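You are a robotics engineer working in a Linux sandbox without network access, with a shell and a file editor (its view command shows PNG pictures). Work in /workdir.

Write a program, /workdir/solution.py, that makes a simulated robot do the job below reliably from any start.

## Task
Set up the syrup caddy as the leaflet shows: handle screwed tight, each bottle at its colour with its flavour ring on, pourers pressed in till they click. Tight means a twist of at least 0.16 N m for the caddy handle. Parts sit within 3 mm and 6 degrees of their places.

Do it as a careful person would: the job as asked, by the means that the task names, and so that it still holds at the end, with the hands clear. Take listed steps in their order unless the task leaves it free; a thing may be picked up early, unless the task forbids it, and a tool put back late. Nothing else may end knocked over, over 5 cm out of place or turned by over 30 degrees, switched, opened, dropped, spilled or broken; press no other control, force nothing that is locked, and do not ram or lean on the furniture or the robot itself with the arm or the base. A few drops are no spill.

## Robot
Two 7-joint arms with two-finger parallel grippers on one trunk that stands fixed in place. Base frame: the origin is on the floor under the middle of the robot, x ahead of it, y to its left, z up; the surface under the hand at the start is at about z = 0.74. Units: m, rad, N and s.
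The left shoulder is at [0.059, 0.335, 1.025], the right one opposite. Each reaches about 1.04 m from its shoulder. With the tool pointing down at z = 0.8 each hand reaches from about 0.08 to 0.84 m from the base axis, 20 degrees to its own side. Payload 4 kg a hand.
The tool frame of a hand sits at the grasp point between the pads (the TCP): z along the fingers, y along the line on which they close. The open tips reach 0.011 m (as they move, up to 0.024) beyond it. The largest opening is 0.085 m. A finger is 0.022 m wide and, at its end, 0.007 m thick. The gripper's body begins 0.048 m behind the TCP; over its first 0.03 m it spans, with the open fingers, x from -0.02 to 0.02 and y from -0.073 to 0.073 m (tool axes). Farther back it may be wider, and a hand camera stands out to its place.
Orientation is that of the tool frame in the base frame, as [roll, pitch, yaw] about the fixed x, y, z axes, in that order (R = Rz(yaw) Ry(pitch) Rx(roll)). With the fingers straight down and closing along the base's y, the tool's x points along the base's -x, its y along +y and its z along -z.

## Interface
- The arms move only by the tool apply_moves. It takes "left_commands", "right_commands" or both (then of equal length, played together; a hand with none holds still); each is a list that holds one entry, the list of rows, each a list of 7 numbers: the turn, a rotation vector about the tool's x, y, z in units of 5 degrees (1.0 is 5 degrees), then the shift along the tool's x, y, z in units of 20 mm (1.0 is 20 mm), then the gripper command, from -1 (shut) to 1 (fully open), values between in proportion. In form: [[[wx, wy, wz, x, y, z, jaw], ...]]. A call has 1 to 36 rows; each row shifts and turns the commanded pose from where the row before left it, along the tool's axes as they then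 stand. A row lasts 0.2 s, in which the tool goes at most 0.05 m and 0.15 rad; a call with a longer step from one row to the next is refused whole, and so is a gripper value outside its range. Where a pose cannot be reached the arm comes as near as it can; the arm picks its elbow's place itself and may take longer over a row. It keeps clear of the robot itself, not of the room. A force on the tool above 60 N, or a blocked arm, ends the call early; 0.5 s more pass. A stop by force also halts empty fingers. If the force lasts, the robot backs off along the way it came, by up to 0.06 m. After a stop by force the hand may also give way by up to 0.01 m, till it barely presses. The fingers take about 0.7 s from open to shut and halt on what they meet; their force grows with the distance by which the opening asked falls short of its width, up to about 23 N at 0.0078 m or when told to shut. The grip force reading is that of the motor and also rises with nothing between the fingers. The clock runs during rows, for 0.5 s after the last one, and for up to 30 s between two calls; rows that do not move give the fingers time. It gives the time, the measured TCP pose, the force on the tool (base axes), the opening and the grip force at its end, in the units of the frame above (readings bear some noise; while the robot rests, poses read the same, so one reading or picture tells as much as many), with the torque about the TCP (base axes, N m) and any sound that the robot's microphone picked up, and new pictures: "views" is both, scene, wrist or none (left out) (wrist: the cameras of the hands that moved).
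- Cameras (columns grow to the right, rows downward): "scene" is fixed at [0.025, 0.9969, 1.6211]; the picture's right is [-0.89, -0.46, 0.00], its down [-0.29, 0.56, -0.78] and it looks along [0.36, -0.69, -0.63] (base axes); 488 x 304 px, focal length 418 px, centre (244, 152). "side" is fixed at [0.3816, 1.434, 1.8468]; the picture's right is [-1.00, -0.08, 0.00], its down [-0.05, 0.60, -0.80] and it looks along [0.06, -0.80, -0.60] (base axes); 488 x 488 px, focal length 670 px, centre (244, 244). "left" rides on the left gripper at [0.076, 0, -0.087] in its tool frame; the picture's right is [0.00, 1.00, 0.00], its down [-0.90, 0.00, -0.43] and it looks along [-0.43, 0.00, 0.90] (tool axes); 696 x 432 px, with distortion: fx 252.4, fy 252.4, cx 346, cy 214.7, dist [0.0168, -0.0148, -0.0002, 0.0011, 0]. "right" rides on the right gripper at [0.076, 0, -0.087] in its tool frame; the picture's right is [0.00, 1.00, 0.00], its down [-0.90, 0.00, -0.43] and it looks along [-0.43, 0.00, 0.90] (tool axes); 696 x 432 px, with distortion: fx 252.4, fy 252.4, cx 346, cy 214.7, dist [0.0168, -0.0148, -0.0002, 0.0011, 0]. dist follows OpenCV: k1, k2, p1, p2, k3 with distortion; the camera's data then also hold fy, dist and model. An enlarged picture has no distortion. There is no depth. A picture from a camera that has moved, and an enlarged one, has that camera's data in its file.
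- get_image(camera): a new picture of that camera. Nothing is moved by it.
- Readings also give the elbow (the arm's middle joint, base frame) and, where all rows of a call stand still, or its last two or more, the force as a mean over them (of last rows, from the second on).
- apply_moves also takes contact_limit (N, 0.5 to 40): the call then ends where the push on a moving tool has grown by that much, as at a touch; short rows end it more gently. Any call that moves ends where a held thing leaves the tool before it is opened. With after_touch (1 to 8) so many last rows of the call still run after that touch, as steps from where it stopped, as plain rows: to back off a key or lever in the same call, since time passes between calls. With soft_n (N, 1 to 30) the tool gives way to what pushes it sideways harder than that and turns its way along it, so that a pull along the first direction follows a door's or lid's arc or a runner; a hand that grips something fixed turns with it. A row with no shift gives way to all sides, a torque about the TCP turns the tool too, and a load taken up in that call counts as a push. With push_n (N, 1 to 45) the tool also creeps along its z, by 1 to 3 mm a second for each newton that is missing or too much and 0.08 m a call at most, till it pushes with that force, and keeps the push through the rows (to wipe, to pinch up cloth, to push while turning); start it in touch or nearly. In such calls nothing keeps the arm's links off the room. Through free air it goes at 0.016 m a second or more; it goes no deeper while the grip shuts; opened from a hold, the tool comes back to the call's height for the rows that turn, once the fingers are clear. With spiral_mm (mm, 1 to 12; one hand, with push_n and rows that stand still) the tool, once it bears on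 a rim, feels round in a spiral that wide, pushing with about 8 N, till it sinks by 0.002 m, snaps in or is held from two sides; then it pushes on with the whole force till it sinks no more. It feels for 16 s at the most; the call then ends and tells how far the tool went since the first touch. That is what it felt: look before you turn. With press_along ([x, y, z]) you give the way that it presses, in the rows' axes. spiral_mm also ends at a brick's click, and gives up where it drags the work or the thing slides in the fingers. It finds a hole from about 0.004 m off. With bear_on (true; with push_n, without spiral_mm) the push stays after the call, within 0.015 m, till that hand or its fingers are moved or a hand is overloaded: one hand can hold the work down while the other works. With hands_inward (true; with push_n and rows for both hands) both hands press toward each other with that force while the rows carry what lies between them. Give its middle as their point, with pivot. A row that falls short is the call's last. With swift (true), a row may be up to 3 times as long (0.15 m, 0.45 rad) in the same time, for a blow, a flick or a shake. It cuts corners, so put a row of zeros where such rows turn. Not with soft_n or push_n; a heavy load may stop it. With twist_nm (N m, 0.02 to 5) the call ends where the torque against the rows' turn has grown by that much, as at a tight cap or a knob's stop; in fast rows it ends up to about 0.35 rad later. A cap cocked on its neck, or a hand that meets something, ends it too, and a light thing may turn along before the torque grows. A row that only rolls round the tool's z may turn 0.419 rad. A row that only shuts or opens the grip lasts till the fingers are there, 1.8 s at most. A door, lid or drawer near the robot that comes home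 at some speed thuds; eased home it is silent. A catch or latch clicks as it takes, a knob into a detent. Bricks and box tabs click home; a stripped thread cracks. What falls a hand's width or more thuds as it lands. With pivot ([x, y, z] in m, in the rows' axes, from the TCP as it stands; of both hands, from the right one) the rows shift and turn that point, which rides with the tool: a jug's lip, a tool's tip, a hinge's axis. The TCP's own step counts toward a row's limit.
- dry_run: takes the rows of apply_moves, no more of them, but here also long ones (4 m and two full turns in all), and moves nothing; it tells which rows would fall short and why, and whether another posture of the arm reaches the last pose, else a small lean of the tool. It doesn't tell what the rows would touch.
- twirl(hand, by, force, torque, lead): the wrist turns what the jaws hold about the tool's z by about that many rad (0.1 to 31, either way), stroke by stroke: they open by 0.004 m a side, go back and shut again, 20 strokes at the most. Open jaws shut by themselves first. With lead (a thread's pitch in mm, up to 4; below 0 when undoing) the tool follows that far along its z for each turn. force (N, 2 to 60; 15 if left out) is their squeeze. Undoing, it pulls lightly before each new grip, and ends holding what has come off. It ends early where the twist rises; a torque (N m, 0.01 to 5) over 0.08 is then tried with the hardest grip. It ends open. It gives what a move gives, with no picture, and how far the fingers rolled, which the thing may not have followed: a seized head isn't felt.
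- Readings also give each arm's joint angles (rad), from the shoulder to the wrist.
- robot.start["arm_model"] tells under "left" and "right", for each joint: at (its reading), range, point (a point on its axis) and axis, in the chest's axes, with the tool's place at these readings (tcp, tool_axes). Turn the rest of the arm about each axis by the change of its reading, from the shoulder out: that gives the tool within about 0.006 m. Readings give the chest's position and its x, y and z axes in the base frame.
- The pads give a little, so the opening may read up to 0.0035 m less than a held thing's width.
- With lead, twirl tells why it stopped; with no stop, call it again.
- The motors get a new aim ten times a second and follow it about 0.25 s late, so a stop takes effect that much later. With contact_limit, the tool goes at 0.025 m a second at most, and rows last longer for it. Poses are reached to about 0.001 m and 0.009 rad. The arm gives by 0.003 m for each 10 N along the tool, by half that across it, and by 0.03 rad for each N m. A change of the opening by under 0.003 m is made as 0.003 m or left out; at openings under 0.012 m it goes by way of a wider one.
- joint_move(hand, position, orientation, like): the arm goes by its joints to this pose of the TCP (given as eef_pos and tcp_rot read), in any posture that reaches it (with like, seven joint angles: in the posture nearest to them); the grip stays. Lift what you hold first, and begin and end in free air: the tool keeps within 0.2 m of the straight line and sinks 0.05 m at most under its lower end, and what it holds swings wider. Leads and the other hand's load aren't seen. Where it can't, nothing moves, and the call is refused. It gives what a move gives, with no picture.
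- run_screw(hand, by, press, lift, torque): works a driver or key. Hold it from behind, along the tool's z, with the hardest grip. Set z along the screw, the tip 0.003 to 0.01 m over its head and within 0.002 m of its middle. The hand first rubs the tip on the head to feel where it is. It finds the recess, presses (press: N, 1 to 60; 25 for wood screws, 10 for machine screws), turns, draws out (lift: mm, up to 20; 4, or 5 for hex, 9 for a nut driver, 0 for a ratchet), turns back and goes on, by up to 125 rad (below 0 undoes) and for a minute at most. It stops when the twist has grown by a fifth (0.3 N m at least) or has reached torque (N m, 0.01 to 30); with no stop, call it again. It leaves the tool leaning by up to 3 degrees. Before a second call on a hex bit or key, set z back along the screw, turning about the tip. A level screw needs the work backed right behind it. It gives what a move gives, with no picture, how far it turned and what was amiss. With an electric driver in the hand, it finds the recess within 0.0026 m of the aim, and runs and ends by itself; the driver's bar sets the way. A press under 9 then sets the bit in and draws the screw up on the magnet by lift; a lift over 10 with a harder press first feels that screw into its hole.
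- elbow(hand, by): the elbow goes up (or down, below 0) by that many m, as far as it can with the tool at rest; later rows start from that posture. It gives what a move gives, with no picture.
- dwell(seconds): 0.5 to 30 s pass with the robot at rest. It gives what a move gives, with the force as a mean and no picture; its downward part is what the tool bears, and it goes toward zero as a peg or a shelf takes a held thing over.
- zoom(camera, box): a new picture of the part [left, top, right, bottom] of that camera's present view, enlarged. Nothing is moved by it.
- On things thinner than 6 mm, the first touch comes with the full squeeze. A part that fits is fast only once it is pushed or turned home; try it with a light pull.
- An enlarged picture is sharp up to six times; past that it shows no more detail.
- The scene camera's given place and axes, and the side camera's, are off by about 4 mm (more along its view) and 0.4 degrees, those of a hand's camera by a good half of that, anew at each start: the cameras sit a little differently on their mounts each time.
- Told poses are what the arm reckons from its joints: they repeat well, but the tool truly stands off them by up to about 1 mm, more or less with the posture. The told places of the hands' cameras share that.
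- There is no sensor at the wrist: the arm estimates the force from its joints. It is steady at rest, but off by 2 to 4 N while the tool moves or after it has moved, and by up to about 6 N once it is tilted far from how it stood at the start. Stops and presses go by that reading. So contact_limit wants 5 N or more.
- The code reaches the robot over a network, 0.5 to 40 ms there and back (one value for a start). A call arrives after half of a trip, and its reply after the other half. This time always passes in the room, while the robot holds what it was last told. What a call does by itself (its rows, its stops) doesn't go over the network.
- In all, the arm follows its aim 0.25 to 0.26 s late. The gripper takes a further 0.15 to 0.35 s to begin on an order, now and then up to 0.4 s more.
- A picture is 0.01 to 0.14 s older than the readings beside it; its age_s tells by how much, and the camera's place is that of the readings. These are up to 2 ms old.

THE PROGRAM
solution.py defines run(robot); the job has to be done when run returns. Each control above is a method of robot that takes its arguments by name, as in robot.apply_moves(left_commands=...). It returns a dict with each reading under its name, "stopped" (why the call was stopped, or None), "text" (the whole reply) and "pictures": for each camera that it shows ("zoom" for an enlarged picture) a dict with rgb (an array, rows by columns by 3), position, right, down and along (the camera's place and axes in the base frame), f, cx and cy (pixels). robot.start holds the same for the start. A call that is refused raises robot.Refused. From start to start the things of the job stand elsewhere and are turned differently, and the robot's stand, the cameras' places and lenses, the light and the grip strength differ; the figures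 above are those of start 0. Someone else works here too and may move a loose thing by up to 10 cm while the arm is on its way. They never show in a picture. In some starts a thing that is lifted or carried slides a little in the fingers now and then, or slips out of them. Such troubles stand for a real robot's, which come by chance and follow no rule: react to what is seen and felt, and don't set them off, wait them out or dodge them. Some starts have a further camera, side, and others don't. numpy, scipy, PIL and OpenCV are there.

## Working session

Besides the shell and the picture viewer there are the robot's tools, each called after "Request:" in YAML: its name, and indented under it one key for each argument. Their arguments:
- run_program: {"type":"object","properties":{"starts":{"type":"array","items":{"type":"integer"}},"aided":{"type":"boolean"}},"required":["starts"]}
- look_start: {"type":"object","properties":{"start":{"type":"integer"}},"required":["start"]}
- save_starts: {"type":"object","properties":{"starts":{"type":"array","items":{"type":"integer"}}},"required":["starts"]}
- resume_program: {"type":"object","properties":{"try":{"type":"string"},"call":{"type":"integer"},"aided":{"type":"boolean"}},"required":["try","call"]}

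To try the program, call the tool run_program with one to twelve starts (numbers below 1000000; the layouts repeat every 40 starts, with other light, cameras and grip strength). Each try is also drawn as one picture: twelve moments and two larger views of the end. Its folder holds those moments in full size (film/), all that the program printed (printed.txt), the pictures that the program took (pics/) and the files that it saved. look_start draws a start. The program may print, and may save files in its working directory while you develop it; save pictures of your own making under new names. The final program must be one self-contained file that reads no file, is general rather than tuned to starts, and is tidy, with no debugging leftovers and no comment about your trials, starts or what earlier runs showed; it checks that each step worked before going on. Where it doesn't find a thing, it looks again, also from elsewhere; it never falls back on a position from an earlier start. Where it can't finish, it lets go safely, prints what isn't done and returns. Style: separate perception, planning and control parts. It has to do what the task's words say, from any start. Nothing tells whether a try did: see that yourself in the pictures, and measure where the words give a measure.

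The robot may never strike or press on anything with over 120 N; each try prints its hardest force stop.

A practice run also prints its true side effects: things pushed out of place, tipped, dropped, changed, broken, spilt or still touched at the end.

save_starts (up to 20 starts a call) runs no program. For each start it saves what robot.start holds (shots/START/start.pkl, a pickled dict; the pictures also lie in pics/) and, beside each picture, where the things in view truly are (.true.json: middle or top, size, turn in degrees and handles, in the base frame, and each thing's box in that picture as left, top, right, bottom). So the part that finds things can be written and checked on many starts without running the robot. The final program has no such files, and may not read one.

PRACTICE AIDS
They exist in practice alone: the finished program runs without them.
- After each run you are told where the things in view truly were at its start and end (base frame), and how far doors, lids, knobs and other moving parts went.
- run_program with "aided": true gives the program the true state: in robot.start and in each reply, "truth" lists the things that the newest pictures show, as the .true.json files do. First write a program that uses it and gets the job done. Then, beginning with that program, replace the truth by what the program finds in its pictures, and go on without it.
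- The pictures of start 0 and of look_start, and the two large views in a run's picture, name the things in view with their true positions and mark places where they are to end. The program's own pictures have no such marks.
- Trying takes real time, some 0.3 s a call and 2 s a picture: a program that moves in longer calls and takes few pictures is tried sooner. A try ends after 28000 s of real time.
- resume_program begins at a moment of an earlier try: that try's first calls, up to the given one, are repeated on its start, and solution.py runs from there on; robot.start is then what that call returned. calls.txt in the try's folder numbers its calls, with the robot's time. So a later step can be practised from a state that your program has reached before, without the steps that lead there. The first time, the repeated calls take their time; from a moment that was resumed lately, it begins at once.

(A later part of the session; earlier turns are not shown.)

Request:
run_program:
  starts: [45,46,47,50,54,57,59,60,61,62,63,65]
  aided: true

```text
start 45: the program ran to its end; ended at 2626 s after 1066 calls; force stops 0; side effects: syrup pourer3 on the floor; picture: runs/032_start45/film.png
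truly, at the start (base frame, m): grape syrup bottle middle [0.724, 0.304, 0.809], turned 149.0 degrees; grape flavour ring middle [0.557, -0.137, 0.758], turned -88.0 degrees; mint syrup bottle middle [0.487, 0.47, 0.798], turned 114.0 degrees; mint flavour ring middle [0.632, -0.21, 0.758], turned 110.0 degrees; lemon syrup bottle middle [0.689, 0.456, 0.809], turned -89.0 degrees; lemon flavour ring middle [0.605, -0.082, 0.758], turned -88.0 degrees; cherry syrup bottle middle [0.455, 0.322, 0.762], turned -90.0 degrees; cherry flavour ring middle [0.491, -0.168, 0.747], turned -125.0 degrees; caddy handle middle [0.633, 0.388, 0.831], turned -89.0 degrees; pourer middle [0.716, -0.065, 0.787], turned 41.0 degrees; pourer middle [0.737, -0.118, 0.776], turned -33.0 degrees; pourer middle [0.685, -0.187, 0.788], turned -88.0 degrees; pourer middle [0.669, -0.332, 0.776], turned -145.0 degrees; bottle board middle [0.633, 0.388, 0.752], turned -89.0 degrees; pourer board middle [0.629, -0.162, 0.754], turned -88.0 degrees; syrup caddy middle [0.58, 0.1, 0.762], turned -90.0 degrees
truly, at the end (base frame, m): grape syrup bottle middle [0.587, 0.196, 0.818], turned 174.0 degrees; grape flavour ring middle [0.587, 0.196, 0.85], turned -29.0 degrees; mint syrup bottle middle [0.585, 0.14, 0.818], turned -143.0 degrees; mint flavour ring middle [0.585, 0.14, 0.85], turned 80.0 degrees; lemon syrup bottle middle [0.584, 0.059, 0.818], turned -158.0 degrees; lemon flavour ring middle [0.584, 0.059, 0.85], turned -100.0 degrees; cherry syrup bottle middle [0.583, 0.003, 0.818], turned -54.0 degrees; cherry flavour ring middle [0.583, 0.003, 0.85], turned 171.0 degrees; caddy handle middle [0.585, 0.1, 0.84], turned -140.0 degrees; pourer middle [0.587, 0.196, 0.895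], turned -91.0 degrees; pourer middle [0.583, 0.003, 0.895], turned -92.0 degrees; pourer middle [0.585, 0.14, 0.895], turned -91.0 degrees; bottle board middle [0.633, 0.388, 0.752], turned -89.0 degrees; pourer board middle [0.628, -0.182, 0.754], turned -88.0 degrees
Setback: the grape ring slipped out of the fingers
Setback: the cherry ring slipped out of the fingers
Setback: the hand was held up on its way
Setback: the hand was held up on its way
Setback: the hand was held up on its way
Setback: no grasp was found for the cherry ring where it lay
Setback: no grasp was found for the cherry ring where it lay
Setback: the pourer 1 slipped out of the fingers
Setback: the pourer 2 was not found
Setback: the pourer 3 slipped out of the fingers
Setback: the pourer 2 was not found
Setback: the pourer 4 slipped out of the fingers
Setback: the pourer 2 was not found
Not done: lemon pourer

start 46: the program ran to its end; ended at 1180 s after 591 calls; force stops 0; side effects: none; picture: runs/032_start46/film.png
truly, at the start (base frame, m): grape syrup bottle middle [0.667, 0.227, 0.809], turned -84.0 degrees; grape flavour ring middle [0.476, -0.291, 0.747], turned 115.0 degrees; mint syrup bottle middle [0.51, 0.296, 0.809], turned -56.0 degrees; mint flavour ring middle [0.603, -0.412, 0.758], turned -90.0 degrees; lemon syrup bottle middle [0.663, 0.317, 0.809], turned -89.0 degrees; lemon flavour ring middle [0.604, -0.25, 0.758], turned -90.0 degrees; cherry syrup bottle middle [0.521, 0.187, 0.809], turned -175.0 degrees; cherry flavour ring middle [0.584, -0.324, 0.758], turned -102.0 degrees; caddy handle middle [0.607, 0.25, 0.831], turned -89.0 degrees; pourer middle [0.681, -0.251, 0.788], turned -90.0 degrees; pourer middle [0.681, -0.305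, 0.788], turned -90.0 degrees; pourer middle [0.705, -0.351, 0.787], turned 8.0 degrees; pourer middle [0.621, -0.474, 0.776], turned -22.0 degrees; syrup caddy middle [0.58, -0.05, 0.762], turned -90.0 degrees; bottle board middle [0.607, 0.25, 0.752], turned -89.0 degrees; pourer board middle [0.626, -0.332, 0.754], turned -90.0 degrees
truly, at the end (base frame, m): grape syrup bottle middle [0.586, 0.048, 0.818], turned -114.0 degrees; grape flavour ring middle [0.587, 0.048, 0.85], turned -164.0 degrees; mint syrup bottle middle [0.586, -0.009, 0.818], turned -62.0 degrees; mint flavour ring middle [0.586, -0.009, 0.85], turned -55.0 degrees; lemon syrup bottle middle [0.584, -0.089, 0.818], turned -130.0 degrees; lemon flavour ring middle [0.584, -0.089, 0.85], turned 50.0 degrees; cherry syrup bottle middle [0.583, -0.144, 0.818], turned 111.0 degrees; cherry flavour ring middle [0.584, -0.144, 0.85], turned -86.0 degrees; caddy handle middle [0.585, -0.049, 0.84], turned -82.0 degrees; pourer middle [0.681, -0.251, 0.788], turned -90.0 degrees; pourer middle [0.681, -0.305, 0.788], turned -90.0 degrees; pourer middle [0.705, -0.351, 0.787], turned 8.0 degrees; pourer middle [0.702, -0.024, 0.75], turned -98.0 degrees; syrup caddy leaflet middle [0.842, -0.063, 0.873], turned -90.0 degrees; cocktail napkin middle [0.405, 0.598, 0.755], its own corners [[0.382, 0.62, 0.744], [0.371, 0.72, 0.741], [0.394, 0.536, 0.773], [0.487, 0.552, 0.74]], 32% lying open; syrup caddy middle [0.578, -0.048, 0.762], turned -91.0 degrees
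Setback: the lemon ring slipped out of the fingers
Setback: the grape ring slipped out of the fingers
Setback: the pourer 3 slipped out of the fingers
Setback: the hand was held up on its way
Setback: the hand was held up on its way
Setback: the hand was held up on its way
Setback: the hand was held up on its way
Setback: the hand was held up on its way
Setback: the hand was held up on its way
Setback: the hand was held up on its way
Setback: the hand was held up on its way
Setback: the hand was held up on its way
Setback: the hand was held up on its way
Setback: the hand was held up on its way
Setback: the hand was held up on its way
Setback: the hand was held up on its way
Setback: the hand was held up on its way
Setback: no free way was found for the arm
Setback: the hand was held up on its way
Setback: the hand was held up on its way
Setback: the hand was held up on its way
ABORT

start 47: the program ran to its end; ended at 1790 s after 818 calls; force stops 0; side effects: none; picture: runs/032_start47/film.png
truly, at the start (base frame, m): grape syrup bottle middle [0.662, 0.351, 0.809], turned -71.0 degrees; grape flavour ring middle [0.485, -0.142, 0.758], turned 81.0 degrees; mint syrup bottle middle [0.401, 0.416, 0.762], turned 90.0 degrees; mint flavour ring middle [0.52, -0.303, 0.758], turned -128.0 degrees; lemon syrup bottle middle [0.633, 0.44, 0.809], turned -89.0 degrees; lemon flavour ring middle [0.546, -0.122, 0.758], turned -92.0 degrees; cherry syrup bottle middle [0.432, 0.309, 0.798], turned -83.0 degrees; cherry flavour ring middle [0.492, -0.229, 0.758], turned -92.0 degrees; caddy handle middle [0.576, 0.372, 0.831], turned -89.0 degrees; pourer middle [0.606, -0.102, 0.787], turned -171.0 degrees; pourer middle [0.715, -0.154,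 0.776], turned -48.0 degrees; pourer middle [0.619, -0.233, 0.788], turned -92.0 degrees; pourer middle [0.67, -0.295, 0.776], turned 104.0 degrees; pourer board middle [0.565, -0.204, 0.754], turned -92.0 degrees; syrup caddy middle [0.53, 0.1, 0.762], turned -90.0 degrees; bottle board middle [0.576, 0.372, 0.752], turned -89.0 degrees
truly, at the end (base frame, m): grape syrup bottle middle [0.536, 0.196, 0.818], turned 14.0 degrees; grape flavour ring middle [0.536, 0.196, 0.85], turned 171.0 degrees; mint syrup bottle middle [0.536, 0.14, 0.818], turned 160.0 degrees; mint flavour ring middle [0.536, 0.14, 0.85], turned 138.0 degrees; lemon syrup bottle middle [0.536, 0.061, 0.818], turned -40.0 degrees; lemon flavour ring middle [0.536, 0.061, 0.85], turned 95.0 degrees; cherry syrup bottle middle [0.536, 0.005, 0.818], turned -70.0 degrees; cherry flavour ring middle [0.535, 0.005, 0.85], turned 160.0 degrees; caddy handle middle [0.536, 0.1, 0.84], turned -131.0 degrees; pourer middle [0.536, 0.14, 0.895], turned -91.0 degrees; pourer middle [0.536, 0.005, 0.895], turned -92.0 degrees; pourer middle [0.536, 0.061, 0.895], turned -92.0 degrees; pourer middle [0.536, 0.196, 0.895], turned -92.0 degrees; bottle board middle [0.576, 0.372, 0.752], turned -89.0 degrees; pourer board middle [0.566, -0.204, 0.754], turned -92.0 degrees; syrup caddy middle [0.529, 0.1, 0.762], turned -90.0 degrees
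Setback: the lemon ring slipped out of the fingers
Setback: no way was found to put the lemon ring in its place
Setback: the grape ring slipped out of the fingers
Setback: the cherry ring slipped out of the fingers
Setback: the pourer 3 slipped out of the fingers
Setback: the pourer 1 slipped out of the fingers
Setback: the pourer 4 slipped out of the fingers
Setback: the pourer 2 slipped out of the fingers
The caddy is set up.

start 50: the program ran to its end; ended at 1242 s after 497 calls; force stops 1, the hardest at 60 N; side effects: none; picture: runs/032_start50/film.png
truly, at the start (base frame, m): grape syrup bottle middle [0.633, 0.169, 0.809], turned 1.0 degrees; grape flavour ring middle [0.523, -0.243, 0.758], turned 147.0 degrees; mint syrup bottle middle [0.524, 0.41, 0.798], turned -50.0 degrees; mint flavour ring middle [0.59, -0.418, 0.747], turned -161.0 degrees; lemon syrup bottle middle [0.615, 0.319, 0.809], turned -91.0 degrees; lemon flavour ring middle [0.589, -0.187, 0.758], turned 3.0 degrees; cherry syrup bottle middle [0.462, 0.184, 0.809], turned -16.0 degrees; cherry flavour ring middle [0.462, -0.312, 0.755], turned -152.0 degrees; caddy handle middle [0.556, 0.255, 0.831], turned -91.0 degrees; pourer middle [0.737, -0.238, 0.75], turned -63.0 degrees; pourer middle [0.626, -0.236, 0.788], turned -91.0 degrees; pourer middle [0.699, -0.325, 0.776], turned 13.0 degrees; pourer middle [0.664, -0.384, 0.776], turned 110.0 degrees; syrup caddy middle [0.53, 0.0, 0.762], turned -90.0 degrees; bottle board middle [0.556, 0.255, 0.752], turned -91.0 degrees; pourer board middle [0.571, -0.263, 0.754], turned -91.0 degrees
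truly, at the end (base frame, m): grape syrup bottle middle [0.539, 0.096, 0.818], turned 0.0 degrees; grape flavour ring middle [0.539, 0.097, 0.85], turned 130.0 degrees; mint syrup bottle middle [0.538, 0.04, 0.818], turned -97.0 degrees; mint flavour ring middle [0.538, 0.041, 0.85], turned -101.0 degrees; lemon syrup bottle middle [0.537, -0.04, 0.818], turned -104.0 degrees; lemon flavour ring middle [0.594, 0.014, 0.747], turned -129.0 degrees; cherry syrup bottle middle [0.537, -0.095, 0.818], turned -54.0 degrees; cherry flavour ring middle [0.582, -0.11, 0.76], turned 148.0 degrees; caddy handle middle [0.538, 0.001, 0.84], turned -142.0 degrees; pourer middle [0.737, -0.238, 0.75], turned -63.0 degrees; pourer middle [0.626, -0.236, 0.788], turned -91.0 degrees; pourer middle [0.699, -0.325, 0.776], turned 13.0 degrees; pourer middle [0.664, -0.384, 0.776], turned 110.0 degrees; syrup caddy middle [0.531, 0.001, 0.762], turned -91.0 degrees; pourer board middle [0.571, -0.263, 0.754], turned -91.0 degrees; syrup caddy leaflet middle [0.847, 0.038, 0.873], turned -94.0 degrees
Setback: the lemon ring slipped out of the fingers
Setback: no grasp was found for the lemon ring where it lay
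Setback: no grasp was found for the lemon ring where it lay
Setback: no grasp was found for the lemon ring where it lay
Setback: no grasp was found for the lemon ring where it lay
Setback: no grasp was found for the lemon ring where it lay
Setback: the cherry ring slipped out of the fingers
Setback: the hand was held up on its way
Setback: the hand was held up on its way
Setback: the hand was held up on its way
Setback: the hand was held up on its way
Setback: the hand was held up on its way
Setback: the hand was held up on its way
Setback: the hand was held up on its way
Setback: the hand was held up on its way
Setback: the hand was held up on its way
Setback: the hand was held up on its way
Setback: the hand was held up on its way
Setback: the hand was held up on its way
Setback: the hand was held up on its way
Setback: the hand was held up on its way
Setback: the hand was held up on its way
Setback: the hand was held up on its way
Setback: the hand was held up on its way
ABORT

start 54: the program ran to its end; ended at 2501 s after 1116 calls; force stops 0; side effects: none; picture: runs/032_start54/film.png
truly, at the start (base frame, m): grape syrup bottle middle [0.677, 0.124, 0.798], turned -92.0 degrees; grape flavour ring middle [0.41, -0.246, 0.747], turned -124.0 degrees; mint syrup bottle middle [0.431, 0.284, 0.798], turned -14.0 degrees; mint flavour ring middle [0.577, -0.4, 0.756], turned 70.0 degrees; lemon syrup bottle middle [0.633, 0.334, 0.809], turned -90.0 degrees; lemon flavour ring middle [0.552, -0.195, 0.758], turned -34.0 degrees; cherry syrup bottle middle [0.559, 0.172, 0.809], turned 166.0 degrees; cherry flavour ring middle [0.453, -0.362, 0.747], turned -130.0 degrees; caddy handle middle [0.575, 0.268, 0.831], turned -90.0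 degrees; pourer middle [0.621, -0.193, 0.787], turned 151.0 degrees; pourer middle [0.64, -0.266, 0.788], turned -94.0 degrees; pourer middle [0.637, -0.32, 0.788], turned -94.0 degrees; pourer middle [0.66, -0.397, 0.787], turned 154.0 degrees; syrup caddy middle [0.53, 0.0, 0.762], turned -90.0 degrees; bottle board middle [0.575, 0.268, 0.752], turned -90.0 degrees; pourer board middle [0.584, -0.289, 0.754], turned -94.0 degrees
truly, at the end (base frame, m): grape syrup bottle middle [0.537, 0.097, 0.818], turned 170.0 degrees; grape flavour ring middle [0.537, 0.097, 0.85], turned 40.0 degrees; mint syrup bottle middle [0.537, 0.04, 0.818], turned 104.0 degrees; mint flavour ring middle [0.537, 0.04, 0.85], turned 82.0 degrees; lemon syrup bottle middle [0.537, -0.039, 0.818], turned -151.0 degrees; lemon flavour ring middle [0.537, -0.039, 0.85], turned -61.0 degrees; cherry syrup bottle middle [0.536, -0.096, 0.818], turned 61.0 degrees; cherry flavour ring middle [0.536, -0.096, 0.85], turned -166.0 degrees; caddy handle middle [0.537, 0.0, 0.84], turned -95.0 degrees; pourer middle [0.537, 0.04, 0.895], turned -91.0 degrees; pourer middle [0.537, 0.097, 0.895], turned -89.0 degrees; pourer middle [0.537, -0.039, 0.895], turned -93.0 degrees; pourer middle [0.536, -0.096, 0.895], turned -92.0 degrees; bottle board middle [0.575, 0.269, 0.752], turned -90.0 degrees; pourer board middle [0.584, -0.289, 0.754], turned -94.0 degrees; cocktail napkin middle [0.355, 0.648, 0.755], its own corners [[0.332, 0.67, 0.744], [0.321, 0.77, 0.741], [0.344, 0.586, 0.773], [0.437, 0.602, 0.74]], 32% lying open
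Setback: the mint ring slipped out of the fingers
Setback: no grasp was found for the mint ring where it lay
Setback: no free way was found for the arm
Setback: no way was found to put the mint ring in its place
Setback: the pourer 3 slipped out of the fingers
Setback: no free way was found for the arm
Setback: no free way was found for the arm
Setback: the pourer 1 slipped out of the fingers
Setback: the pourer 2 slipped out of the fingers
Setback: no grasp was found for the pourer 2 where it lay
Setback: no grasp was found for the pourer 2 where it lay
Setback: no grasp was found for the pourer 2 where it lay
Setback: no grasp was found for the pourer 2 where it lay
Setback: no grasp was found for the pourer 2 where it lay
Setback: the pourer 4 slipped out of the fingers
Setback: no grasp was found for the pourer 2 where it lay
Setback: the fingers missed the pourer 2
Setback: no grasp was found for the pourer 2 where it lay
The caddy is set up.

start 57: the program ran to its end; ended at 2143 s after 918 calls; force stops 0; side effects: none; picture: runs/032_start57/film.png
truly, at the start (base frame, m): grape syrup bottle middle [0.619, 0.252, 0.809], turned -57.0 degrees; grape flavour ring middle [0.48, -0.236, 0.758], turned -86.0 degrees; mint syrup bottle middle [0.515, 0.392, 0.809], turned -86.0 degrees; mint flavour ring middle [0.538, -0.34, 0.758], turned -86.0 degrees; lemon syrup bottle middle [0.609, 0.365, 0.809], turned -95.0 degrees; lemon flavour ring middle [0.526, -0.178, 0.758], turned -86.0 degrees; cherry syrup bottle middle [0.482, 0.235, 0.809], turned 91.0 degrees; cherry flavour ring middle [0.484, -0.29, 0.758], turned -86.0 degrees; caddy handle middle [0.545, 0.305, 0.831], turned -95.0 degrees; pourer middle [0.654, -0.131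, 0.776], turned 7.0 degrees; pourer middle [0.669, -0.234, 0.776], turned 140.0 degrees; pourer middle [0.732, -0.323, 0.776], turned 72.0 degrees; pourer middle [0.608, -0.419, 0.776], turned -59.0 degrees; syrup caddy middle [0.53, 0.0, 0.762], turned -90.0 degrees; pourer board middle [0.554, -0.258, 0.754], turned -86.0 degrees; bottle board middle [0.545, 0.305, 0.752], turned -95.0 degrees
truly, at the end (base frame, m): grape syrup bottle middle [0.537, 0.096, 0.818], turned -31.0 degrees; grape flavour ring middle [0.537, 0.096, 0.85], turned -154.0 degrees; mint syrup bottle middle [0.537, 0.04, 0.818], turned -76.0 degrees; mint flavour ring middle [0.537, 0.04, 0.85], turned 52.0 degrees; lemon syrup bottle middle [0.537, -0.039, 0.818], turned -134.0 degrees; lemon flavour ring middle [0.537, -0.039, 0.85], turned -21.0 degrees; cherry syrup bottle middle [0.537, -0.095, 0.818], turned 14.0 degrees; cherry flavour ring middle [0.537, -0.095, 0.85], turned 171.0 degrees; caddy handle middle [0.537, 0.001, 0.84], turned -102.0 degrees; pourer middle [0.335, -0.029, 0.755], turned -90.0 degrees; pourer middle [0.537, 0.096, 0.895], turned -90.0 degrees; pourer middle [0.537, -0.095, 0.895], turned -91.0 degrees; pourer middle [0.537, 0.04, 0.895], turned -91.0 degrees; bottle board middle [0.545, 0.305, 0.752], turned -95.0 degrees; pourer board middle [0.554, -0.258, 0.754], turned -86.0 degrees; cocktail napkin middle [0.355, 0.648, 0.755], its own corners [[0.332, 0.67, 0.744], [0.321, 0.77, 0.741], [0.344, 0.586, 0.773], [0.437, 0.602, 0.74]], 32% lying open
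Setback: the mint ring slipped out of the fingers
Setback: the lemon ring is no longer where it was
Setback: the grape ring slipped out of the fingers
Setback: the pourer 1 slipped out of the fingers
Setback: the pourer 2 slipped out of the fingers
Setback: no free way was found for the arm
Setback: no free way was found for the arm
Setback: no free way was found for the arm
Setback: no free way was found for the arm
Setback: no free way was found for the arm
Setback: the pourer 3 slipped out of the fingers
Setback: the pourer 4 slipped out of the fingers
Setback: no free way was found for the arm
Setback: no free way was found for the arm
Setback: no free way was found for the arm
Setback: no free way was found for the arm
Setback: no free way was found for the arm
Setback: no free way was found for the arm
Setback: no free way was found for the arm
Setback: no free way was found for the arm
Setback: no free way was found for the arm
Setback: no free way was found for the arm
Setback: the pourer 2 would not go in
Setback: joint_move was refused: it found no way there; nothing moved
Not done: lemon pourer

start 59: the program ran to its end; ended at 1869 s after 825 calls; force stops 0; side effects: none; picture: runs/032_start59/film.png
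truly, at the start (base frame, m): grape syrup bottle middle [0.684, 0.215, 0.798], turned -91.0 degrees; grape flavour ring middle [0.46, -0.131, 0.758], turned 155.0 degrees; mint syrup bottle middle [0.52, 0.422, 0.809], turned 164.0 degrees; mint flavour ring middle [0.55, -0.261, 0.758], turned -84.0 degrees; lemon syrup bottle middle [0.61, 0.427, 0.809], turned -90.0 degrees; lemon flavour ring middle [0.533, -0.1, 0.758], turned -84.0 degrees; cherry syrup bottle middle [0.535, 0.288, 0.809], turned -52.0 degrees; cherry flavour ring middle [0.44, -0.249, 0.747], turned -113.0 degrees; caddy handle middle [0.551, 0.361, 0.831], turned -90.0 degrees; pourer middle [0.61, -0.092, 0.788], turned -84.0 degrees; pourer middle [0.615, -0.145, 0.788], turned -84.0 degrees; pourer middle [0.621, -0.199, 0.788], turned -84.0 degrees; pourer middle [0.61, -0.266, 0.788], turned -34.0 degrees; bottle board middle [0.551, 0.361, 0.752], turned -90.0 degrees; syrup caddy middle [0.53, 0.1, 0.762], turned -90.0 degrees; pourer board middle [0.564, -0.178, 0.754], turned -84.0 degrees
truly, at the end (base frame, m): grape syrup bottle middle [0.537, 0.197, 0.818], turned -91.0 degrees; grape flavour ring middle [0.537, 0.197, 0.85], turned -17.0 degrees; mint syrup bottle middle [0.537, 0.14, 0.818], turned 114.0 degrees; mint flavour ring middle [0.537, 0.14, 0.85], turned -44.0 degrees; lemon syrup bottle middle [0.537, 0.061, 0.818], turned 161.0 degrees; lemon flavour ring middle [0.537, 0.061, 0.85], turned -102.0 degrees; cherry syrup bottle middle [0.537, 0.005, 0.818], turned -173.0 degrees; cherry flavour ring middle [0.537, 0.005, 0.85], turned -38.0 degrees; caddy handle middle [0.537, 0.101, 0.84], turned -90.0 degrees; pourer middle [0.537, 0.14, 0.895], turned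 -90.0 degrees; pourer middle [0.537, 0.197, 0.895], turned -89.0 degrees; pourer middle [0.537, 0.005, 0.895], turned -90.0 degrees; pourer middle [0.537, 0.061, 0.895], turned -90.0 degrees; bottle board middle [0.551, 0.361, 0.752], turned -90.0 degrees; pourer board middle [0.564, -0.178, 0.754], turned -84.0 degrees; syrup caddy middle [0.53, 0.101, 0.762], turned -90.0 degrees
Setback: the mint ring is no longer where it was
Setback: the mint ring slipped out of the fingers
Setback: no free way was found for the arm
Setback: the lemon ring slipped out of the fingers
Setback: the grape ring slipped out of the fingers
Setback: the cherry ring slipped out of the fingers
Setback: the pourer 4 slipped out of the fingers
Setback: the hand was held up on its way
Setback: no free way was found for the arm
Setback: the pourer 2 slipped out of the fingers
Setback: the pourer 1 slipped out of the fingers
The caddy is set up.

start 60: the program ran to its end; ended at 2412 s after 967 calls; force stops 0; side effects: none; picture: runs/032_start60/film.png
truly, at the start (base frame, m): grape syrup bottle middle [0.751, 0.249, 0.809], turned -19.0 degrees; grape flavour ring middle [0.609, -0.274, 0.758], turned -102.0 degrees; mint syrup bottle middle [0.548, 0.368, 0.798], turned -72.0 degrees; mint flavour ring middle [0.597, -0.408, 0.756], turned -138.0 degrees; lemon syrup bottle middle [0.733, 0.334, 0.809], turned -96.0 degrees; lemon flavour ring middle [0.65, -0.211, 0.758], turned -137.0 degrees; cherry syrup bottle middle [0.492, 0.219, 0.762], turned 81.0 degrees; cherry flavour ring middle [0.555, -0.327, 0.758], turned 73.0 degrees; caddy handle middle [0.668, 0.275, 0.831], turned -96.0 degrees; pourer middle [0.742, -0.138, 0.776], turned -76.0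 degrees; pourer middle [0.745, -0.307, 0.787], turned -176.0 degrees; pourer middle [0.824, -0.302, 0.776], turned 81.0 degrees; pourer middle [0.809, -0.366, 0.776], turned -18.0 degrees; pourer board middle [0.647, -0.307, 0.754], turned -106.0 degrees; syrup caddy middle [0.63, 0.0, 0.762], turned -90.0 degrees; bottle board middle [0.668, 0.275, 0.752], turned -96.0 degrees
truly, at the end (base frame, m): grape syrup bottle middle [0.638, 0.097, 0.818], turned -4.0 degrees; grape flavour ring middle [0.638, 0.096, 0.85], turned -111.0 degrees; mint syrup bottle middle [0.637, 0.04, 0.818], turned -78.0 degrees; mint flavour ring middle [0.637, 0.04, 0.85], turned -21.0 degrees; lemon syrup bottle middle [0.637, -0.04, 0.818], turned -154.0 degrees; lemon flavour ring middle [0.637, -0.04, 0.85], turned -67.0 degrees; cherry syrup bottle middle [0.637, -0.095, 0.818], turned -64.0 degrees; cherry flavour ring middle [0.637, -0.095, 0.85], turned 69.0 degrees; caddy handle middle [0.637, 0.0, 0.84], turned -136.0 degrees; pourer middle [0.637, 0.04, 0.895], turned -91.0 degrees; pourer middle [0.595, -0.039, 0.771], turned 85.0 degrees; pourer middle [0.637, -0.095, 0.895], turned -92.0 degrees; pourer middle [0.638, 0.097, 0.895], turned -92.0 degrees; cocktail napkin middle [0.455, 0.648, 0.755], its own corners [[0.432, 0.67, 0.744], [0.421, 0.77, 0.741], [0.444, 0.586, 0.773], [0.537, 0.602, 0.74]], 32% lying open; pourer board middle [0.647, -0.307, 0.754], turned -106.0 degrees; bottle board middle [0.668, 0.275, 0.752], turned -96.0 degrees
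Setback: the hand was held up on its way
Setback: the arm did not arrive: stopped (right hand): the held thing left the tool; the commanded pose is now the measured one
Setback: the lemon ring is no longer where it was
Setback: the hand was held up on its way
Setback: the pourer 1 slipped out of the fingers
Setback: the pourer 1 was not found
Setback: the arm did not arrive: stopped (right hand): the held thing left the tool; the commanded pose is now the measured one
Setback: the pourer 1 was not found
Setback: the pourer 1 was not found
Not done: lemon pourer

start 61: the program ran to its end; ended at 1428 s after 635 calls; force stops 0; side effects: none; picture: runs/032_start61/film.png
truly, at the start (base frame, m): grape syrup bottle middle [0.611, 0.26, 0.809], turned 75.0 degrees; grape flavour ring middle [0.503, -0.191, 0.758], turned -90.0 degrees; mint syrup bottle middle [0.44, 0.374, 0.798], turned -43.0 degrees; mint flavour ring middle [0.574, -0.37, 0.747], turned 66.0 degrees; lemon syrup bottle middle [0.633, 0.384, 0.809], turned -90.0 degrees; lemon flavour ring middle [0.57, -0.119, 0.758], turned -34.0 degrees; cherry syrup bottle middle [0.416, 0.217, 0.798], turned 168.0 degrees; cherry flavour ring middle [0.481, -0.248, 0.758], turned -99.0 degrees; caddy handle middle [0.575, 0.318, 0.831], turned -90.0 degrees; pourer middle [0.666, -0.05, 0.755], turned 179.0 degrees; pourer middle [0.719, -0.208, 0.776], turned -136.0 degrees; pourer middle [0.638, -0.278, 0.787], turned 166.0 degrees; pourer middle [0.635, -0.357, 0.776], turned -15.0 degrees; syrup caddy middle [0.53, 0.05, 0.762], turned -90.0 degrees; pourer board middle [0.575, -0.218, 0.754], turned -90.0 degrees; bottle board middle [0.575, 0.318, 0.752], turned -90.0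 degrees
truly, at the end (base frame, m): grape syrup bottle middle [0.536, 0.146, 0.818], turned 149.0 degrees; grape flavour ring middle [0.536, 0.146, 0.85], turned 35.0 degrees; mint syrup bottle middle [0.537, 0.091, 0.818], turned -142.0 degrees; mint flavour ring middle [0.536, 0.091, 0.85], turned 16.0 degrees; lemon syrup bottle middle [0.537, 0.009, 0.818], turned -123.0 degrees; lemon flavour ring middle [0.537, 0.009, 0.85], turned -10.0 degrees; cherry syrup bottle middle [0.536, -0.046, 0.818], turned -82.0 degrees; cherry flavour ring middle [0.536, -0.046, 0.85], turned 29.0 degrees; caddy handle middle [0.537, 0.05, 0.84], turned -96.0 degrees; pourer middle [0.536, -0.046, 0.895], turned -90.0 degrees; pourer middle [0.536, 0.146, 0.895], turned -89.0 degrees; pourer middle [0.537, 0.009, 0.895], turned -91.0 degrees; pourer middle [0.537, 0.091, 0.895], turned -91.0 degrees; bottle board middle [0.575, 0.318, 0.752], turned -90.0 degrees; pourer board middle [0.575, -0.218, 0.754], turned -90.0 degrees; cocktail napkin middle [0.355, 0.698, 0.755], its own corners [[0.332, 0.72, 0.744], [0.321, 0.82, 0.741], [0.344, 0.636, 0.773], [0.437, 0.652, 0.74]], 32% lying open
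Setback: the pourer 2 slipped out of the fingers
Setback: the pourer 4 slipped out of the fingers
Setback: the pourer 1 slipped out of the fingers
The caddy is set up.

start 62: the program ran to its end; ended at 2168 s after 944 calls; force stops 0; side effects: none; picture: runs/032_start62/film.png
truly, at the start (base frame, m): grape syrup bottle middle [0.729, 0.332, 0.809], turned 10.0 degrees; grape flavour ring middle [0.587, -0.053, 0.758], turned -16.0 degrees; mint syrup bottle middle [0.537, 0.503, 0.798], turned -179.0 degrees; mint flavour ring middle [0.637, -0.288, 0.747], turned -134.0 degrees; lemon syrup bottle middle [0.74, 0.5, 0.809], turned -84.0 degrees; lemon flavour ring middle [0.648, -0.038, 0.758], turned -96.0 degrees; cherry syrup bottle middle [0.54, 0.359, 0.798], turned 23.0 degrees; cherry flavour ring middle [0.587, -0.14, 0.758], turned -96.0 degrees; caddy handle middle [0.688, 0.428, 0.831], turned -84.0 degrees; pourer middle [0.705, -0.027, 0.787], turned -162.0 degrees; pourer middle [0.719, -0.1, 0.788], turned -96.0 degrees; pourer middle [0.791, -0.195, 0.752], turned -54.0 degrees; pourer middle [0.808, -0.2, 0.776], turned -179.0 degrees; pourer board middle [0.662, -0.121, 0.754], turned -96.0 degrees; syrup caddy middle [0.63, 0.15, 0.762], turned -90.0 degrees
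truly, at the end (base frame, m): grape syrup bottle middle [0.638, 0.246, 0.818], turned -141.0 degrees; grape flavour ring middle [0.638, 0.246, 0.85], turned -175.0 degrees; mint syrup bottle middle [0.638, 0.19, 0.818], turned 143.0 degrees; mint flavour ring middle [0.638, 0.19, 0.85], turned 141.0 degrees; lemon syrup bottle middle [0.638, 0.11, 0.818], turned 125.0 degrees; lemon flavour ring middle [0.638, 0.11, 0.85], turned 170.0 degrees; cherry syrup bottle middle [0.638, 0.054, 0.818], turned -174.0 degrees; cherry flavour ring middle [0.638, 0.054, 0.85], turned 101.0 degrees; caddy handle middle [0.637, 0.15, 0.84], turned -130.0 degrees; pourer middle [0.638, 0.11, 0.895], turned -90.0 degrees; pourer middle [0.638, 0.19, 0.895], turned -90.0 degrees; pourer middle [0.638, 0.054, 0.895], turned -89.0 degrees; pourer middle [0.638, 0.246, 0.895], turned -91.0 degrees; bottle board middle [0.688, 0.428, 0.752], turned -84.0 degrees
Setback: the pourer 2 slipped out of the fingers
Setback: the hand was held up on its way
Setback: the hand was held up on its way
Setback: the hand was held up on its way
Setback: the hand was held up on its way
Setback: the hand was held up on its way
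Setback: the hand was held up on its way
Setback: the hand was held up on its way
Setback: the hand was held up on its way
Setback: the hand was held up on its way
Setback: the hand was held up on its way
Setback: the pourer 1 slipped out of the fingers
Setback: the pourer 3 slipped out of the fingers
Setback: the pourer 4 slipped out of the fingers
Setback: no way was found to put the pourer 1 in its place
The caddy is set up.

start 63: the program ran to its end; ended at 1530 s after 692 calls; force stops 0; side effects: none; picture: runs/032_start63/film.png
truly, at the start (base frame, m): grape syrup bottle middle [0.64, 0.269, 0.809], turned 19.0 degrees; grape flavour ring middle [0.426, -0.124, 0.747], turned 121.0 degrees; mint syrup bottle middle [0.524, 0.553, 0.762], turned -3.0 degrees; mint flavour ring middle [0.536, -0.327, 0.747], turned 115.0 degrees; lemon syrup bottle middle [0.639, 0.439, 0.809], turned -93.0 degrees; lemon flavour ring middle [0.566, -0.08, 0.758], turned -93.0 degrees; cherry syrup bottle middle [0.39, 0.31, 0.762], turned 86.0 degrees; cherry flavour ring middle [0.51, -0.185, 0.758], turned -93.0 degrees; caddy handle middle [0.578, 0.376, 0.831], turned -93.0 degrees; pourer middle [0.624, -0.073, 0.787], turned 111.0 degrees; pourer middle [0.64, -0.138, 0.788], turned -93.0 degrees; pourer middle [0.675, -0.188, 0.787], turned -87.0 degrees; pourer middle [0.623, -0.279, 0.776], turned 50.0 degrees; syrup caddy middle [0.53, 0.1, 0.762], turned -90.0 degrees; pourer board middle [0.583, -0.162, 0.754], turned -93.0 degrees; bottle board middle [0.578, 0.376, 0.752], turned -93.0 degrees
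truly, at the end (base frame, m): grape syrup bottle middle [0.537, 0.196, 0.818], turned -7.0 degrees; grape flavour ring middle [0.537, 0.196, 0.85], turned 144.0 degrees; mint syrup bottle middle [0.536, 0.14, 0.818], turned 159.0 degrees; mint flavour ring middle [0.536, 0.14, 0.85], turned 106.0 degrees; lemon syrup bottle middle [0.536, 0.06, 0.818], turned -68.0 degrees; lemon flavour ring middle [0.536, 0.06, 0.85], turned 17.0 degrees; cherry syrup bottle middle [0.536, 0.005, 0.818], turned -18.0 degrees; cherry flavour ring middle [0.536, 0.005, 0.85], turned 174.0 degrees; caddy handle middle [0.536, 0.1, 0.84], turned -90.0 degrees; pourer middle [0.536, 0.06, 0.895], turned -92.0 degrees; pourer middle [0.537, 0.196, 0.895], turned -90.0 degrees; pourer middle [0.536, 0.005, 0.895], turned -91.0 degrees; pourer middle [0.536, 0.14, 0.895], turned -91.0 degrees; bottle board middle [0.578, 0.376, 0.752], turned -93.0 degrees; pourer board middle [0.584, -0.162, 0.754], turned -93.0 degrees; syrup caddy middle [0.529, 0.1, 0.762], turned -90.0 degrees
Setback: the hand was held up on its way
Setback: the pourer 3 slipped out of the fingers
Setback: the pourer 1 slipped out of the fingers
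Setback: the pourer 4 slipped out of the fingers
The caddy is set up.

start 65: the program ran to its end; ended at 1683 s after 779 calls; force stops 0; side effects: none; picture: runs/032_start65/film.png
truly, at the start (base frame, m): grape syrup bottle middle [0.652, 0.293, 0.809], turned -160.0 degrees; grape flavour ring middle [0.491, -0.117, 0.758], turned -23.0 degrees; mint syrup bottle middle [0.522, 0.528, 0.798], turned 30.0 degrees; mint flavour ring middle [0.532, -0.31, 0.747], turned -74.0 degrees; lemon syrup bottle middle [0.618, 0.435, 0.809], turned -92.0 degrees; lemon flavour ring middle [0.579, -0.087, 0.758], turned 89.0 degrees; cherry syrup bottle middle [0.427, 0.331, 0.798], turned 145.0 degrees; cherry flavour ring middle [0.503, -0.195, 0.758], turned -90.0 degrees; caddy handle middle [0.558, 0.371, 0.831], turned -92.0 degrees; pourer middle [0.651, -0.043, 0.776], turned -42.0 degrees; pourer middle [0.63, -0.141, 0.788], turned -90.0 degrees; pourer middle [0.656, -0.202, 0.787], turned -168.0 degrees; pourer middle [0.701, -0.254, 0.776], turned -114.0 degrees; syrup caddy middle [0.53, 0.1, 0.762], turned -90.0 degrees; bottle board middle [0.558, 0.371, 0.752], turned -92.0 degrees; pourer board middle [0.575, -0.168, 0.754], turned -90.0 degrees
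truly, at the end (base frame, m): grape syrup bottle middle [0.537, 0.197, 0.818], turned 47.0 degrees; grape flavour ring middle [0.537, 0.197, 0.85], turned -88.0 degrees; mint syrup bottle middle [0.537, 0.141, 0.818], turned 117.0 degrees; mint flavour ring middle [0.537, 0.141, 0.85], turned -83.0 degrees; lemon syrup bottle middle [0.537, 0.059, 0.818], turned -54.0 degrees; lemon flavour ring middle [0.537, 0.059, 0.85], turned 98.0 degrees; cherry syrup bottle middle [0.537, 0.004, 0.818], turned 72.0 degrees; cherry flavour ring middle [0.537, 0.004, 0.85], turned -40.0 degrees; caddy handle middle [0.537, 0.1, 0.84], turned -150.0 degrees; pourer middle [0.537, 0.059, 0.895], turned -91.0 degrees; pourer middle [0.537, 0.141, 0.895], turned -91.0 degrees; pourer middle [0.537, 0.197, 0.895], turned -90.0 degrees; pourer middle [0.537, 0.004, 0.895], turned -91.0 degrees; bottle board middle [0.557, 0.371, 0.752], turned -92.0 degrees; pourer board middle [0.575, -0.168, 0.754], turned -90.0 degrees; syrup caddy middle [0.53, 0.1, 0.762], turned -90.0 degrees
Setback: the grape bottle slipped out of the fingers
Setback: the hand was held up on its way
Setback: the cherry bottle slipped out of the fingers
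Setback: the lemon ring slipped out of the fingers
Setback: the hand was held up on its way
Setback: the pourer 2 slipped out of the fingers
Setback: the pourer 4 slipped out of the fingers
Setback: the pourer 3 slipped out of the fingers
The caddy is set up.
```

```bash
cd /workdir; n=$(grep -n "DROP pourer" runs/032_start46/log.txt | head -1 | cut -d: -f1); sed -n "$n,+48p" runs/032_start46/log.txt | grep -v -E "set_down|make_safe" | cut -c1-190; echo; for s in 45 50 59 60 62 63 65; do echo == $s; grep -B3 "held up" runs/032_start$s/log.txt | grep -v -E "set_down|make_safe" | head -4| cut -c1-190; done
```

```text
 952.8 #404   DROP pourer 3
 953.9 #405   . apply r  [ 0.6471 -0.0198  1.0085] F [0.6, -0.2, -0.5] Tz -0.23 w 0.0393 0.1 heard: thud
 955.2 #406   !! TROUBLE in _advance the pourer 3 slipped out of the fingers
 962.1 #408   . apply r {'contact_limit': 9} [ 0.6455 -0.021   1.0427] F [0.3, 0.5, -0.1] Tz -0.31 w 0.012 0.0 right hand out of reach, approached as far as the arm can: row 9 (row 9: joint 
 963.4 #409   . apply r  [ 0.6439 -0.0211  1.0573] F [0.8, 0.5, 1.1] Tz -0.31 w 0.012 0.0 right hand out of reach, approached as far as the arm can: row 2 (row 2: joint 4, 6 at its end (1 is
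 964.7 #410   . apply r  [ 0.643  -0.0224  1.0649] F [0.8, -0.2, -0.4] Tz -0.18 w 0.012 0.1 right hand out of reach, approached as far as the arm can: row 1 (row 1: joint 4, 6 at its end (1 
 966.0 #411   . apply r  [ 0.6429 -0.0224  1.07  ] F [-1.6, -0.4, -0.5] Tz -0.28 w 0.012 0.0 right hand out of reach, approached as far as the arm can: row 1 (row 1: joint 4, 6 at its end (1
 966.7 #412   . apply r  [ 0.6427 -0.0224  1.0713] F [-0.9, -0.8, -0.1] Tz -0.39 w 0.012 0.1 right hand out of reach, approached as far as the arm can: row 1 (row 1: joint 4, 6 at its end (1
 968.3 #413   . apply r {'contact_limit': 14} [ 0.6454 -0.0218  1.0421] F [0.2, -0.5, -1.3] Tz -0.18 w 0.012 0.0 
 968.3 #413   !! TROUBLE in slide the hand was held up on its way
 968.3 #413  > _advance =================== pourer mint
 969.6 #414   . apply r  [ 0.6439 -0.022   1.0569] F [0.3, -0.2, 0.3] Tz -0.24 w 0.012 0.0 right hand out of reach, approached as far as the arm can: row 2 (row 2: joint 4, 6 at its end (1 i
 970.9 #415   . apply r  [ 0.6427 -0.0223  1.065 ] F [-0.3, 2.4, 0.3] Tz -0.15 w 0.012 0.0 right hand out of reach, approached as far as the arm can: row 1 (row 1: joint 4, 6 at its end (1 i
 972.0 #416   . apply r  [ 0.6428 -0.0226  1.0701] F [-1.0, -0.2, 0.9] Tz -0.26 w 0.012 0.1 right hand out of reach, approached as far as the arm can: row 1 (row 1: joint 4, 6 at its end (1 
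 972.7 #417   . apply r  [ 0.642  -0.0235  1.0721] F [0.3, -0.1, 1.6] Tz -0.38 w 0.012 0.1 right hand out of reach, approached as far as the arm can: row 1 (row 1: joint 4, 6 at its end (1 i
 974.5 #418   . apply r {'contact_limit': 14} [ 0.6456 -0.0217  1.0415] F [-1.9, -0.6, -1.2] Tz -0.16 w 0.012 0.0 
 974.5 #418   !! TROUBLE in slide the hand was held up on its way
 975.8 #419   . apply r  [ 0.6444 -0.0218  1.0567] F [-0.9, -0.2, -1.2] Tz -0.4 w 0.012 0.0 right hand out of reach, approached as far as the arm can: row 2 (row 2: joint 4, 6 at its end (1 
 977.0 #420   . apply r  [ 0.6438 -0.0228  1.0646] F [0.6, -0.7, -1.6] Tz -0.17 w 0.012 0.1 right hand out of reach, approached as far as the arm can: row 1 (row 1: joint 4, 6 at its end (1 
 978.3 #421   . apply r  [ 0.6431 -0.0231  1.0695] F [0.0, -0.9, -0.7] Tz -0.32 w 0.012 0.0 right hand out of reach, approached as far as the arm can: row 1 (row 1: joint 4, 6 at its end (1 
 979.0 #422   . apply r  [ 0.6428 -0.0233  1.0703] F [0.3, -1.3, -1.2] Tz -0.33 w 0.012 0.1 right hand out of reach, approached as far as the arm can: row 1 (row 1: joint 4, 6 at its end (1 
 980.7 #423   . apply r {'contact_limit': 14} [ 0.6451 -0.0208  1.0414] F [-0.8, 0.5, 1.3] Tz -0.15 w 0.012 0.1 
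 980.7 #423   !! TROUBLE in slide the hand was held up on its way
 980.7 #423  > _advance =================== pourer mint
 982.0 #424   . apply r  [ 0.6445 -0.0217  1.0563] F [-0.2, 0.6, -1.1] Tz -0.26 w 0.012 0.1 right hand out of reach, approached as far as the arm can: row 2 (row 2: joint 4, 6 at its end (1 
 983.0 #425   . apply r  [ 0.6432 -0.0226  1.0641] F [-0.1, -0.7, -0.3] Tz -0.5 w 0.012 0.1 right hand out of reach, approached as far as the arm can: row 1 (row 1: joint 4, 6 at its end (1 
 984.1 #426   . apply r  [ 0.6431 -0.0221  1.0695] F [-0.1, -1.2, 0.8] Tz -0.22 w 0.012 0.0 right hand out of reach, approached as far as the arm can: row 1 (row 1: joint 4, 6 at its end (1 
 984.8 #427   . apply r  [ 0.6431 -0.0223  1.0729] F [-1.2, -0.6, -0.3] Tz 0.06 w 0.012 0.1 right hand out of reach, approached as far as the arm can: row 1 (row 1: joint 4, 6 at its end (1 
 986.8 #428   . apply r {'contact_limit': 14} [ 0.6447 -0.0211  1.0404] F [0.0, 0.2, -0.1] Tz -0.04 w 0.012 0.1 
 986.8 #428   !! TROUBLE in slide the hand was held up on its way
 988.0 #429   . apply r  [ 0.644  -0.0218  1.0555] F [-1.0, -0.1, -2.2] Tz -0.32 w 0.012 0.0 right hand out of reach, approached as far as the arm can: row 2 (row 2: joint 4, 6 at its end (1
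 989.1 #430   . apply r  [ 0.6438 -0.0217  1.0632] F [0.9, 0.3, -0.7] Tz -0.17 w 0.012 0.0 right hand out of reach, approached as far as the arm can: row 1 (row 1: joint 4, 6 at its end (1 i
 990.1 #431   . apply r  [ 0.6431 -0.022   1.0688] F [-0.3, 0.7, -0.2] Tz -0.33 w 0.012 0.0 right hand out of reach, approached as far as the arm can: row 1 (row 1: joint 4, 6 at its end (1 
 990.8 #432   . apply r  [ 0.6426 -0.022   1.0721] F [-1.1, 1.0, -0.8] Tz -0.25 w 0.012 0.1 right hand out of reach, approached as far as the arm can: row 1 (row 1: joint 4, 6 at its end (1 
 992.6 #433   . apply r {'contact_limit': 14} [ 0.6449 -0.0219  1.0395] F [-1.0, 0.8, -0.5] Tz -0.09 w 0.012 0.1 
 992.6 #433   !! TROUBLE in slide the hand was held up on its way
 992.6 #433  > _advance =================== pourer mint
 993.9 #434   . apply r  [ 0.644  -0.0215  1.0539] F [0.1, 3.0, -0.1] Tz -0.3 w 0.012 0.0 right hand out of reach, approached as far as the arm can: row 2 (row 2: joint 4, 6 at its end (1 is
 994.9 #435   . apply r  [ 0.6435 -0.0224  1.062 ] F [-0.3, 0.0, 0.1] Tz -0.2 w 0.012 0.1 right hand out of reach, approached as far as the arm can: row 1 (row 1: joint 4, 6 at its end (1 is
 995.9 #436   . apply r  [ 0.6429 -0.022   1.0675] F [0.2, -0.4, 0.8] Tz -0.16 w 0.012 0.1 right hand out of reach, approached as far as the arm can: row 1 (row 1: joint 4, 6 at its end (1 i

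== 45
 820.8 #344   . apply l  [ 0.6365 -0.0393  1.0029] F [-1.0, 1.6, -0.1] Tz 0.02 w 0.0121 0.1 left hand out of reach, approached as far as the arm can: row 1 (row 1: joint 4 at its end (1 is a
 821.5 #345   . apply l  [ 0.6361 -0.0381  1.0061] F [-1.2, 1.8, -0.2] Tz -0.04 w 0.0121 0.0 left hand out of reach, approached as far as the arm can: row 1 (row 1: joint 4 at its end (1 is 
 822.8 #346   . apply l {'contact_limit': 14} [ 0.6384 -0.0408  0.9876] F [-2.5, 0.1, -0.6] Tz 0.0 w 0.0121 0.1 
 822.8 #346   !! TROUBLE in slide the hand was held up on its way
== 50
1116.8 #394   . apply r  [ 0.5863 -0.1062  1.0375] F [-0.4, -1.3, -1.7] Tz 0.14 w 0.0122 0.1 the right wrist leant on something, up to 33 N | stopped in row 3 (right hand): the arm was block
1117.8 #395   . apply r  [ 0.5851 -0.1066  1.0378] F [0.4, -0.3, -2.7] Tz 0.22 w 0.0122 0.2 the right wrist leant on something, up to 35 N | stopped in row 2 (right hand): the arm was blocke
1119.2 #396   . apply r {'contact_limit': 14} [ 0.5877 -0.1053  1.0142] F [1.6, 0.9, -1.5] Tz 0.43 w 0.0122 0.0 
1119.2 #396   !! TROUBLE in slide the hand was held up on its way
== 59
 678.2 #235   . apply r  [0.56   0.1364 1.0055] F [0.3, 2.2, -1.2] Tz 0.04 w 0.0119 0.0 right hand out of reach, approached as far as the arm can: row 1 (row 1: joint 4 at its end (1 is at t
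 679.1 #236   . apply r  [0.5595 0.1358 1.0083] F [-0.2, 1.9, -1.1] Tz 0.01 w 0.0119 0.0 right hand out of reach, approached as far as the arm can: row 1 (row 1: joint 4 at its end (1 is at 
 680.3 #237   . apply r {'contact_limit': 14} [0.5617 0.1384 0.9921] F [1.1, 1.7, -0.3] Tz 0.09 w 0.0119 0.1 
 680.3 #237   !! TROUBLE in slide the hand was held up on its way
== 60
 592.3 #190    . apply r {'contact_limit': 7} [ 0.4766 -0.0046  0.8152] F [1.5, 1.5, -2.6] Tz 0.06 w 0.0437 27.2 stopped in row 2 (right hand): touch
 593.4 #191    . apply r {'contact_limit': 7} [ 0.4769 -0.0047  0.815 ] F [1.8, 1.6, -1.6] Tz 0.08 w 0.0437 27.2 stopped in row 1 (right hand): touch
 594.3 #192    . apply r {'contact_limit': 14} [ 0.4785 -0.0063  0.8187] F [0.3, 0.6, -4.6] Tz 0.07 w 0.0437 27.0 
 594.3 #192    !! TROUBLE in slide the hand was held up on its way
== 62
 856.5 #344   . apply l  [0.7074 0.1936 1.0443] F [-0.1, 0.8, 0.4] Tz 0.06 w 0.012 0.2 left hand out of reach, approached as far as the arm can: row 1 (row 1: joint 4 at its end (1 is at the
 857.2 #345   . apply l  [0.7074 0.1936 1.044 ] F [-0.1, 0.8, 0.3] Tz 0.05 w 0.012 0.1 left hand out of reach, approached as far as the arm can: row 1 (row 1: joint 4 at its end (1 is at the
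 859.2 #346   . apply l {'contact_limit': 14} [0.7085 0.192  1.0106] F [0.1, 0.5, 0.5] Tz -0.18 w 0.012 0.0 
 859.2 #346   !! TROUBLE in slide the hand was held up on its way
== 63
 863.6 #370   . apply r  [0.5392 0.1516 0.995 ] F [-0.6, -0.8, -1.3] Tz -0.03 w 0.0252 24.7 right hand out of reach, approached as far as the arm can: row 1 (row 1: joint 4 at its end (1 is 
 864.5 #371   . apply r  [0.5387 0.151  0.9975] F [-0.4, -0.8, -0.4] Tz -0.1 w 0.0252 24.8 right hand out of reach, approached as far as the arm can: row 1 (row 1: joint 4 at its end (1 is a
 866.6 #372   . apply r {'contact_limit': 14} [0.5407 0.1529 0.9617] F [-1.9, -0.3, -0.3] Tz 0.0 w 0.0252 25.6 
 866.6 #372   !! TROUBLE in slide the hand was held up on its way
== 65
 536.0 #175    . apply l {'contact_limit': 9} [0.376  0.0038 0.8344] F [-1.1, -1.0, -2.6] Tz 0.25 w 0.0436 28.1 stopped in row 2 (left hand): touch
 537.0 #176    . apply l {'contact_limit': 9} [0.3757 0.0046 0.8335] F [-1.1, -0.7, -1.7] Tz 0.29 w 0.0436 28.7 stopped in row 1 (left hand): touch
 537.9 #177    . apply l {'contact_limit': 14} [0.3751 0.0035 0.8356] F [-0.5, -0.4, -4.7] Tz 0.21 w 0.0436 28.1 
 537.9 #177    !! TROUBLE in slide the hand was held up on its way
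```

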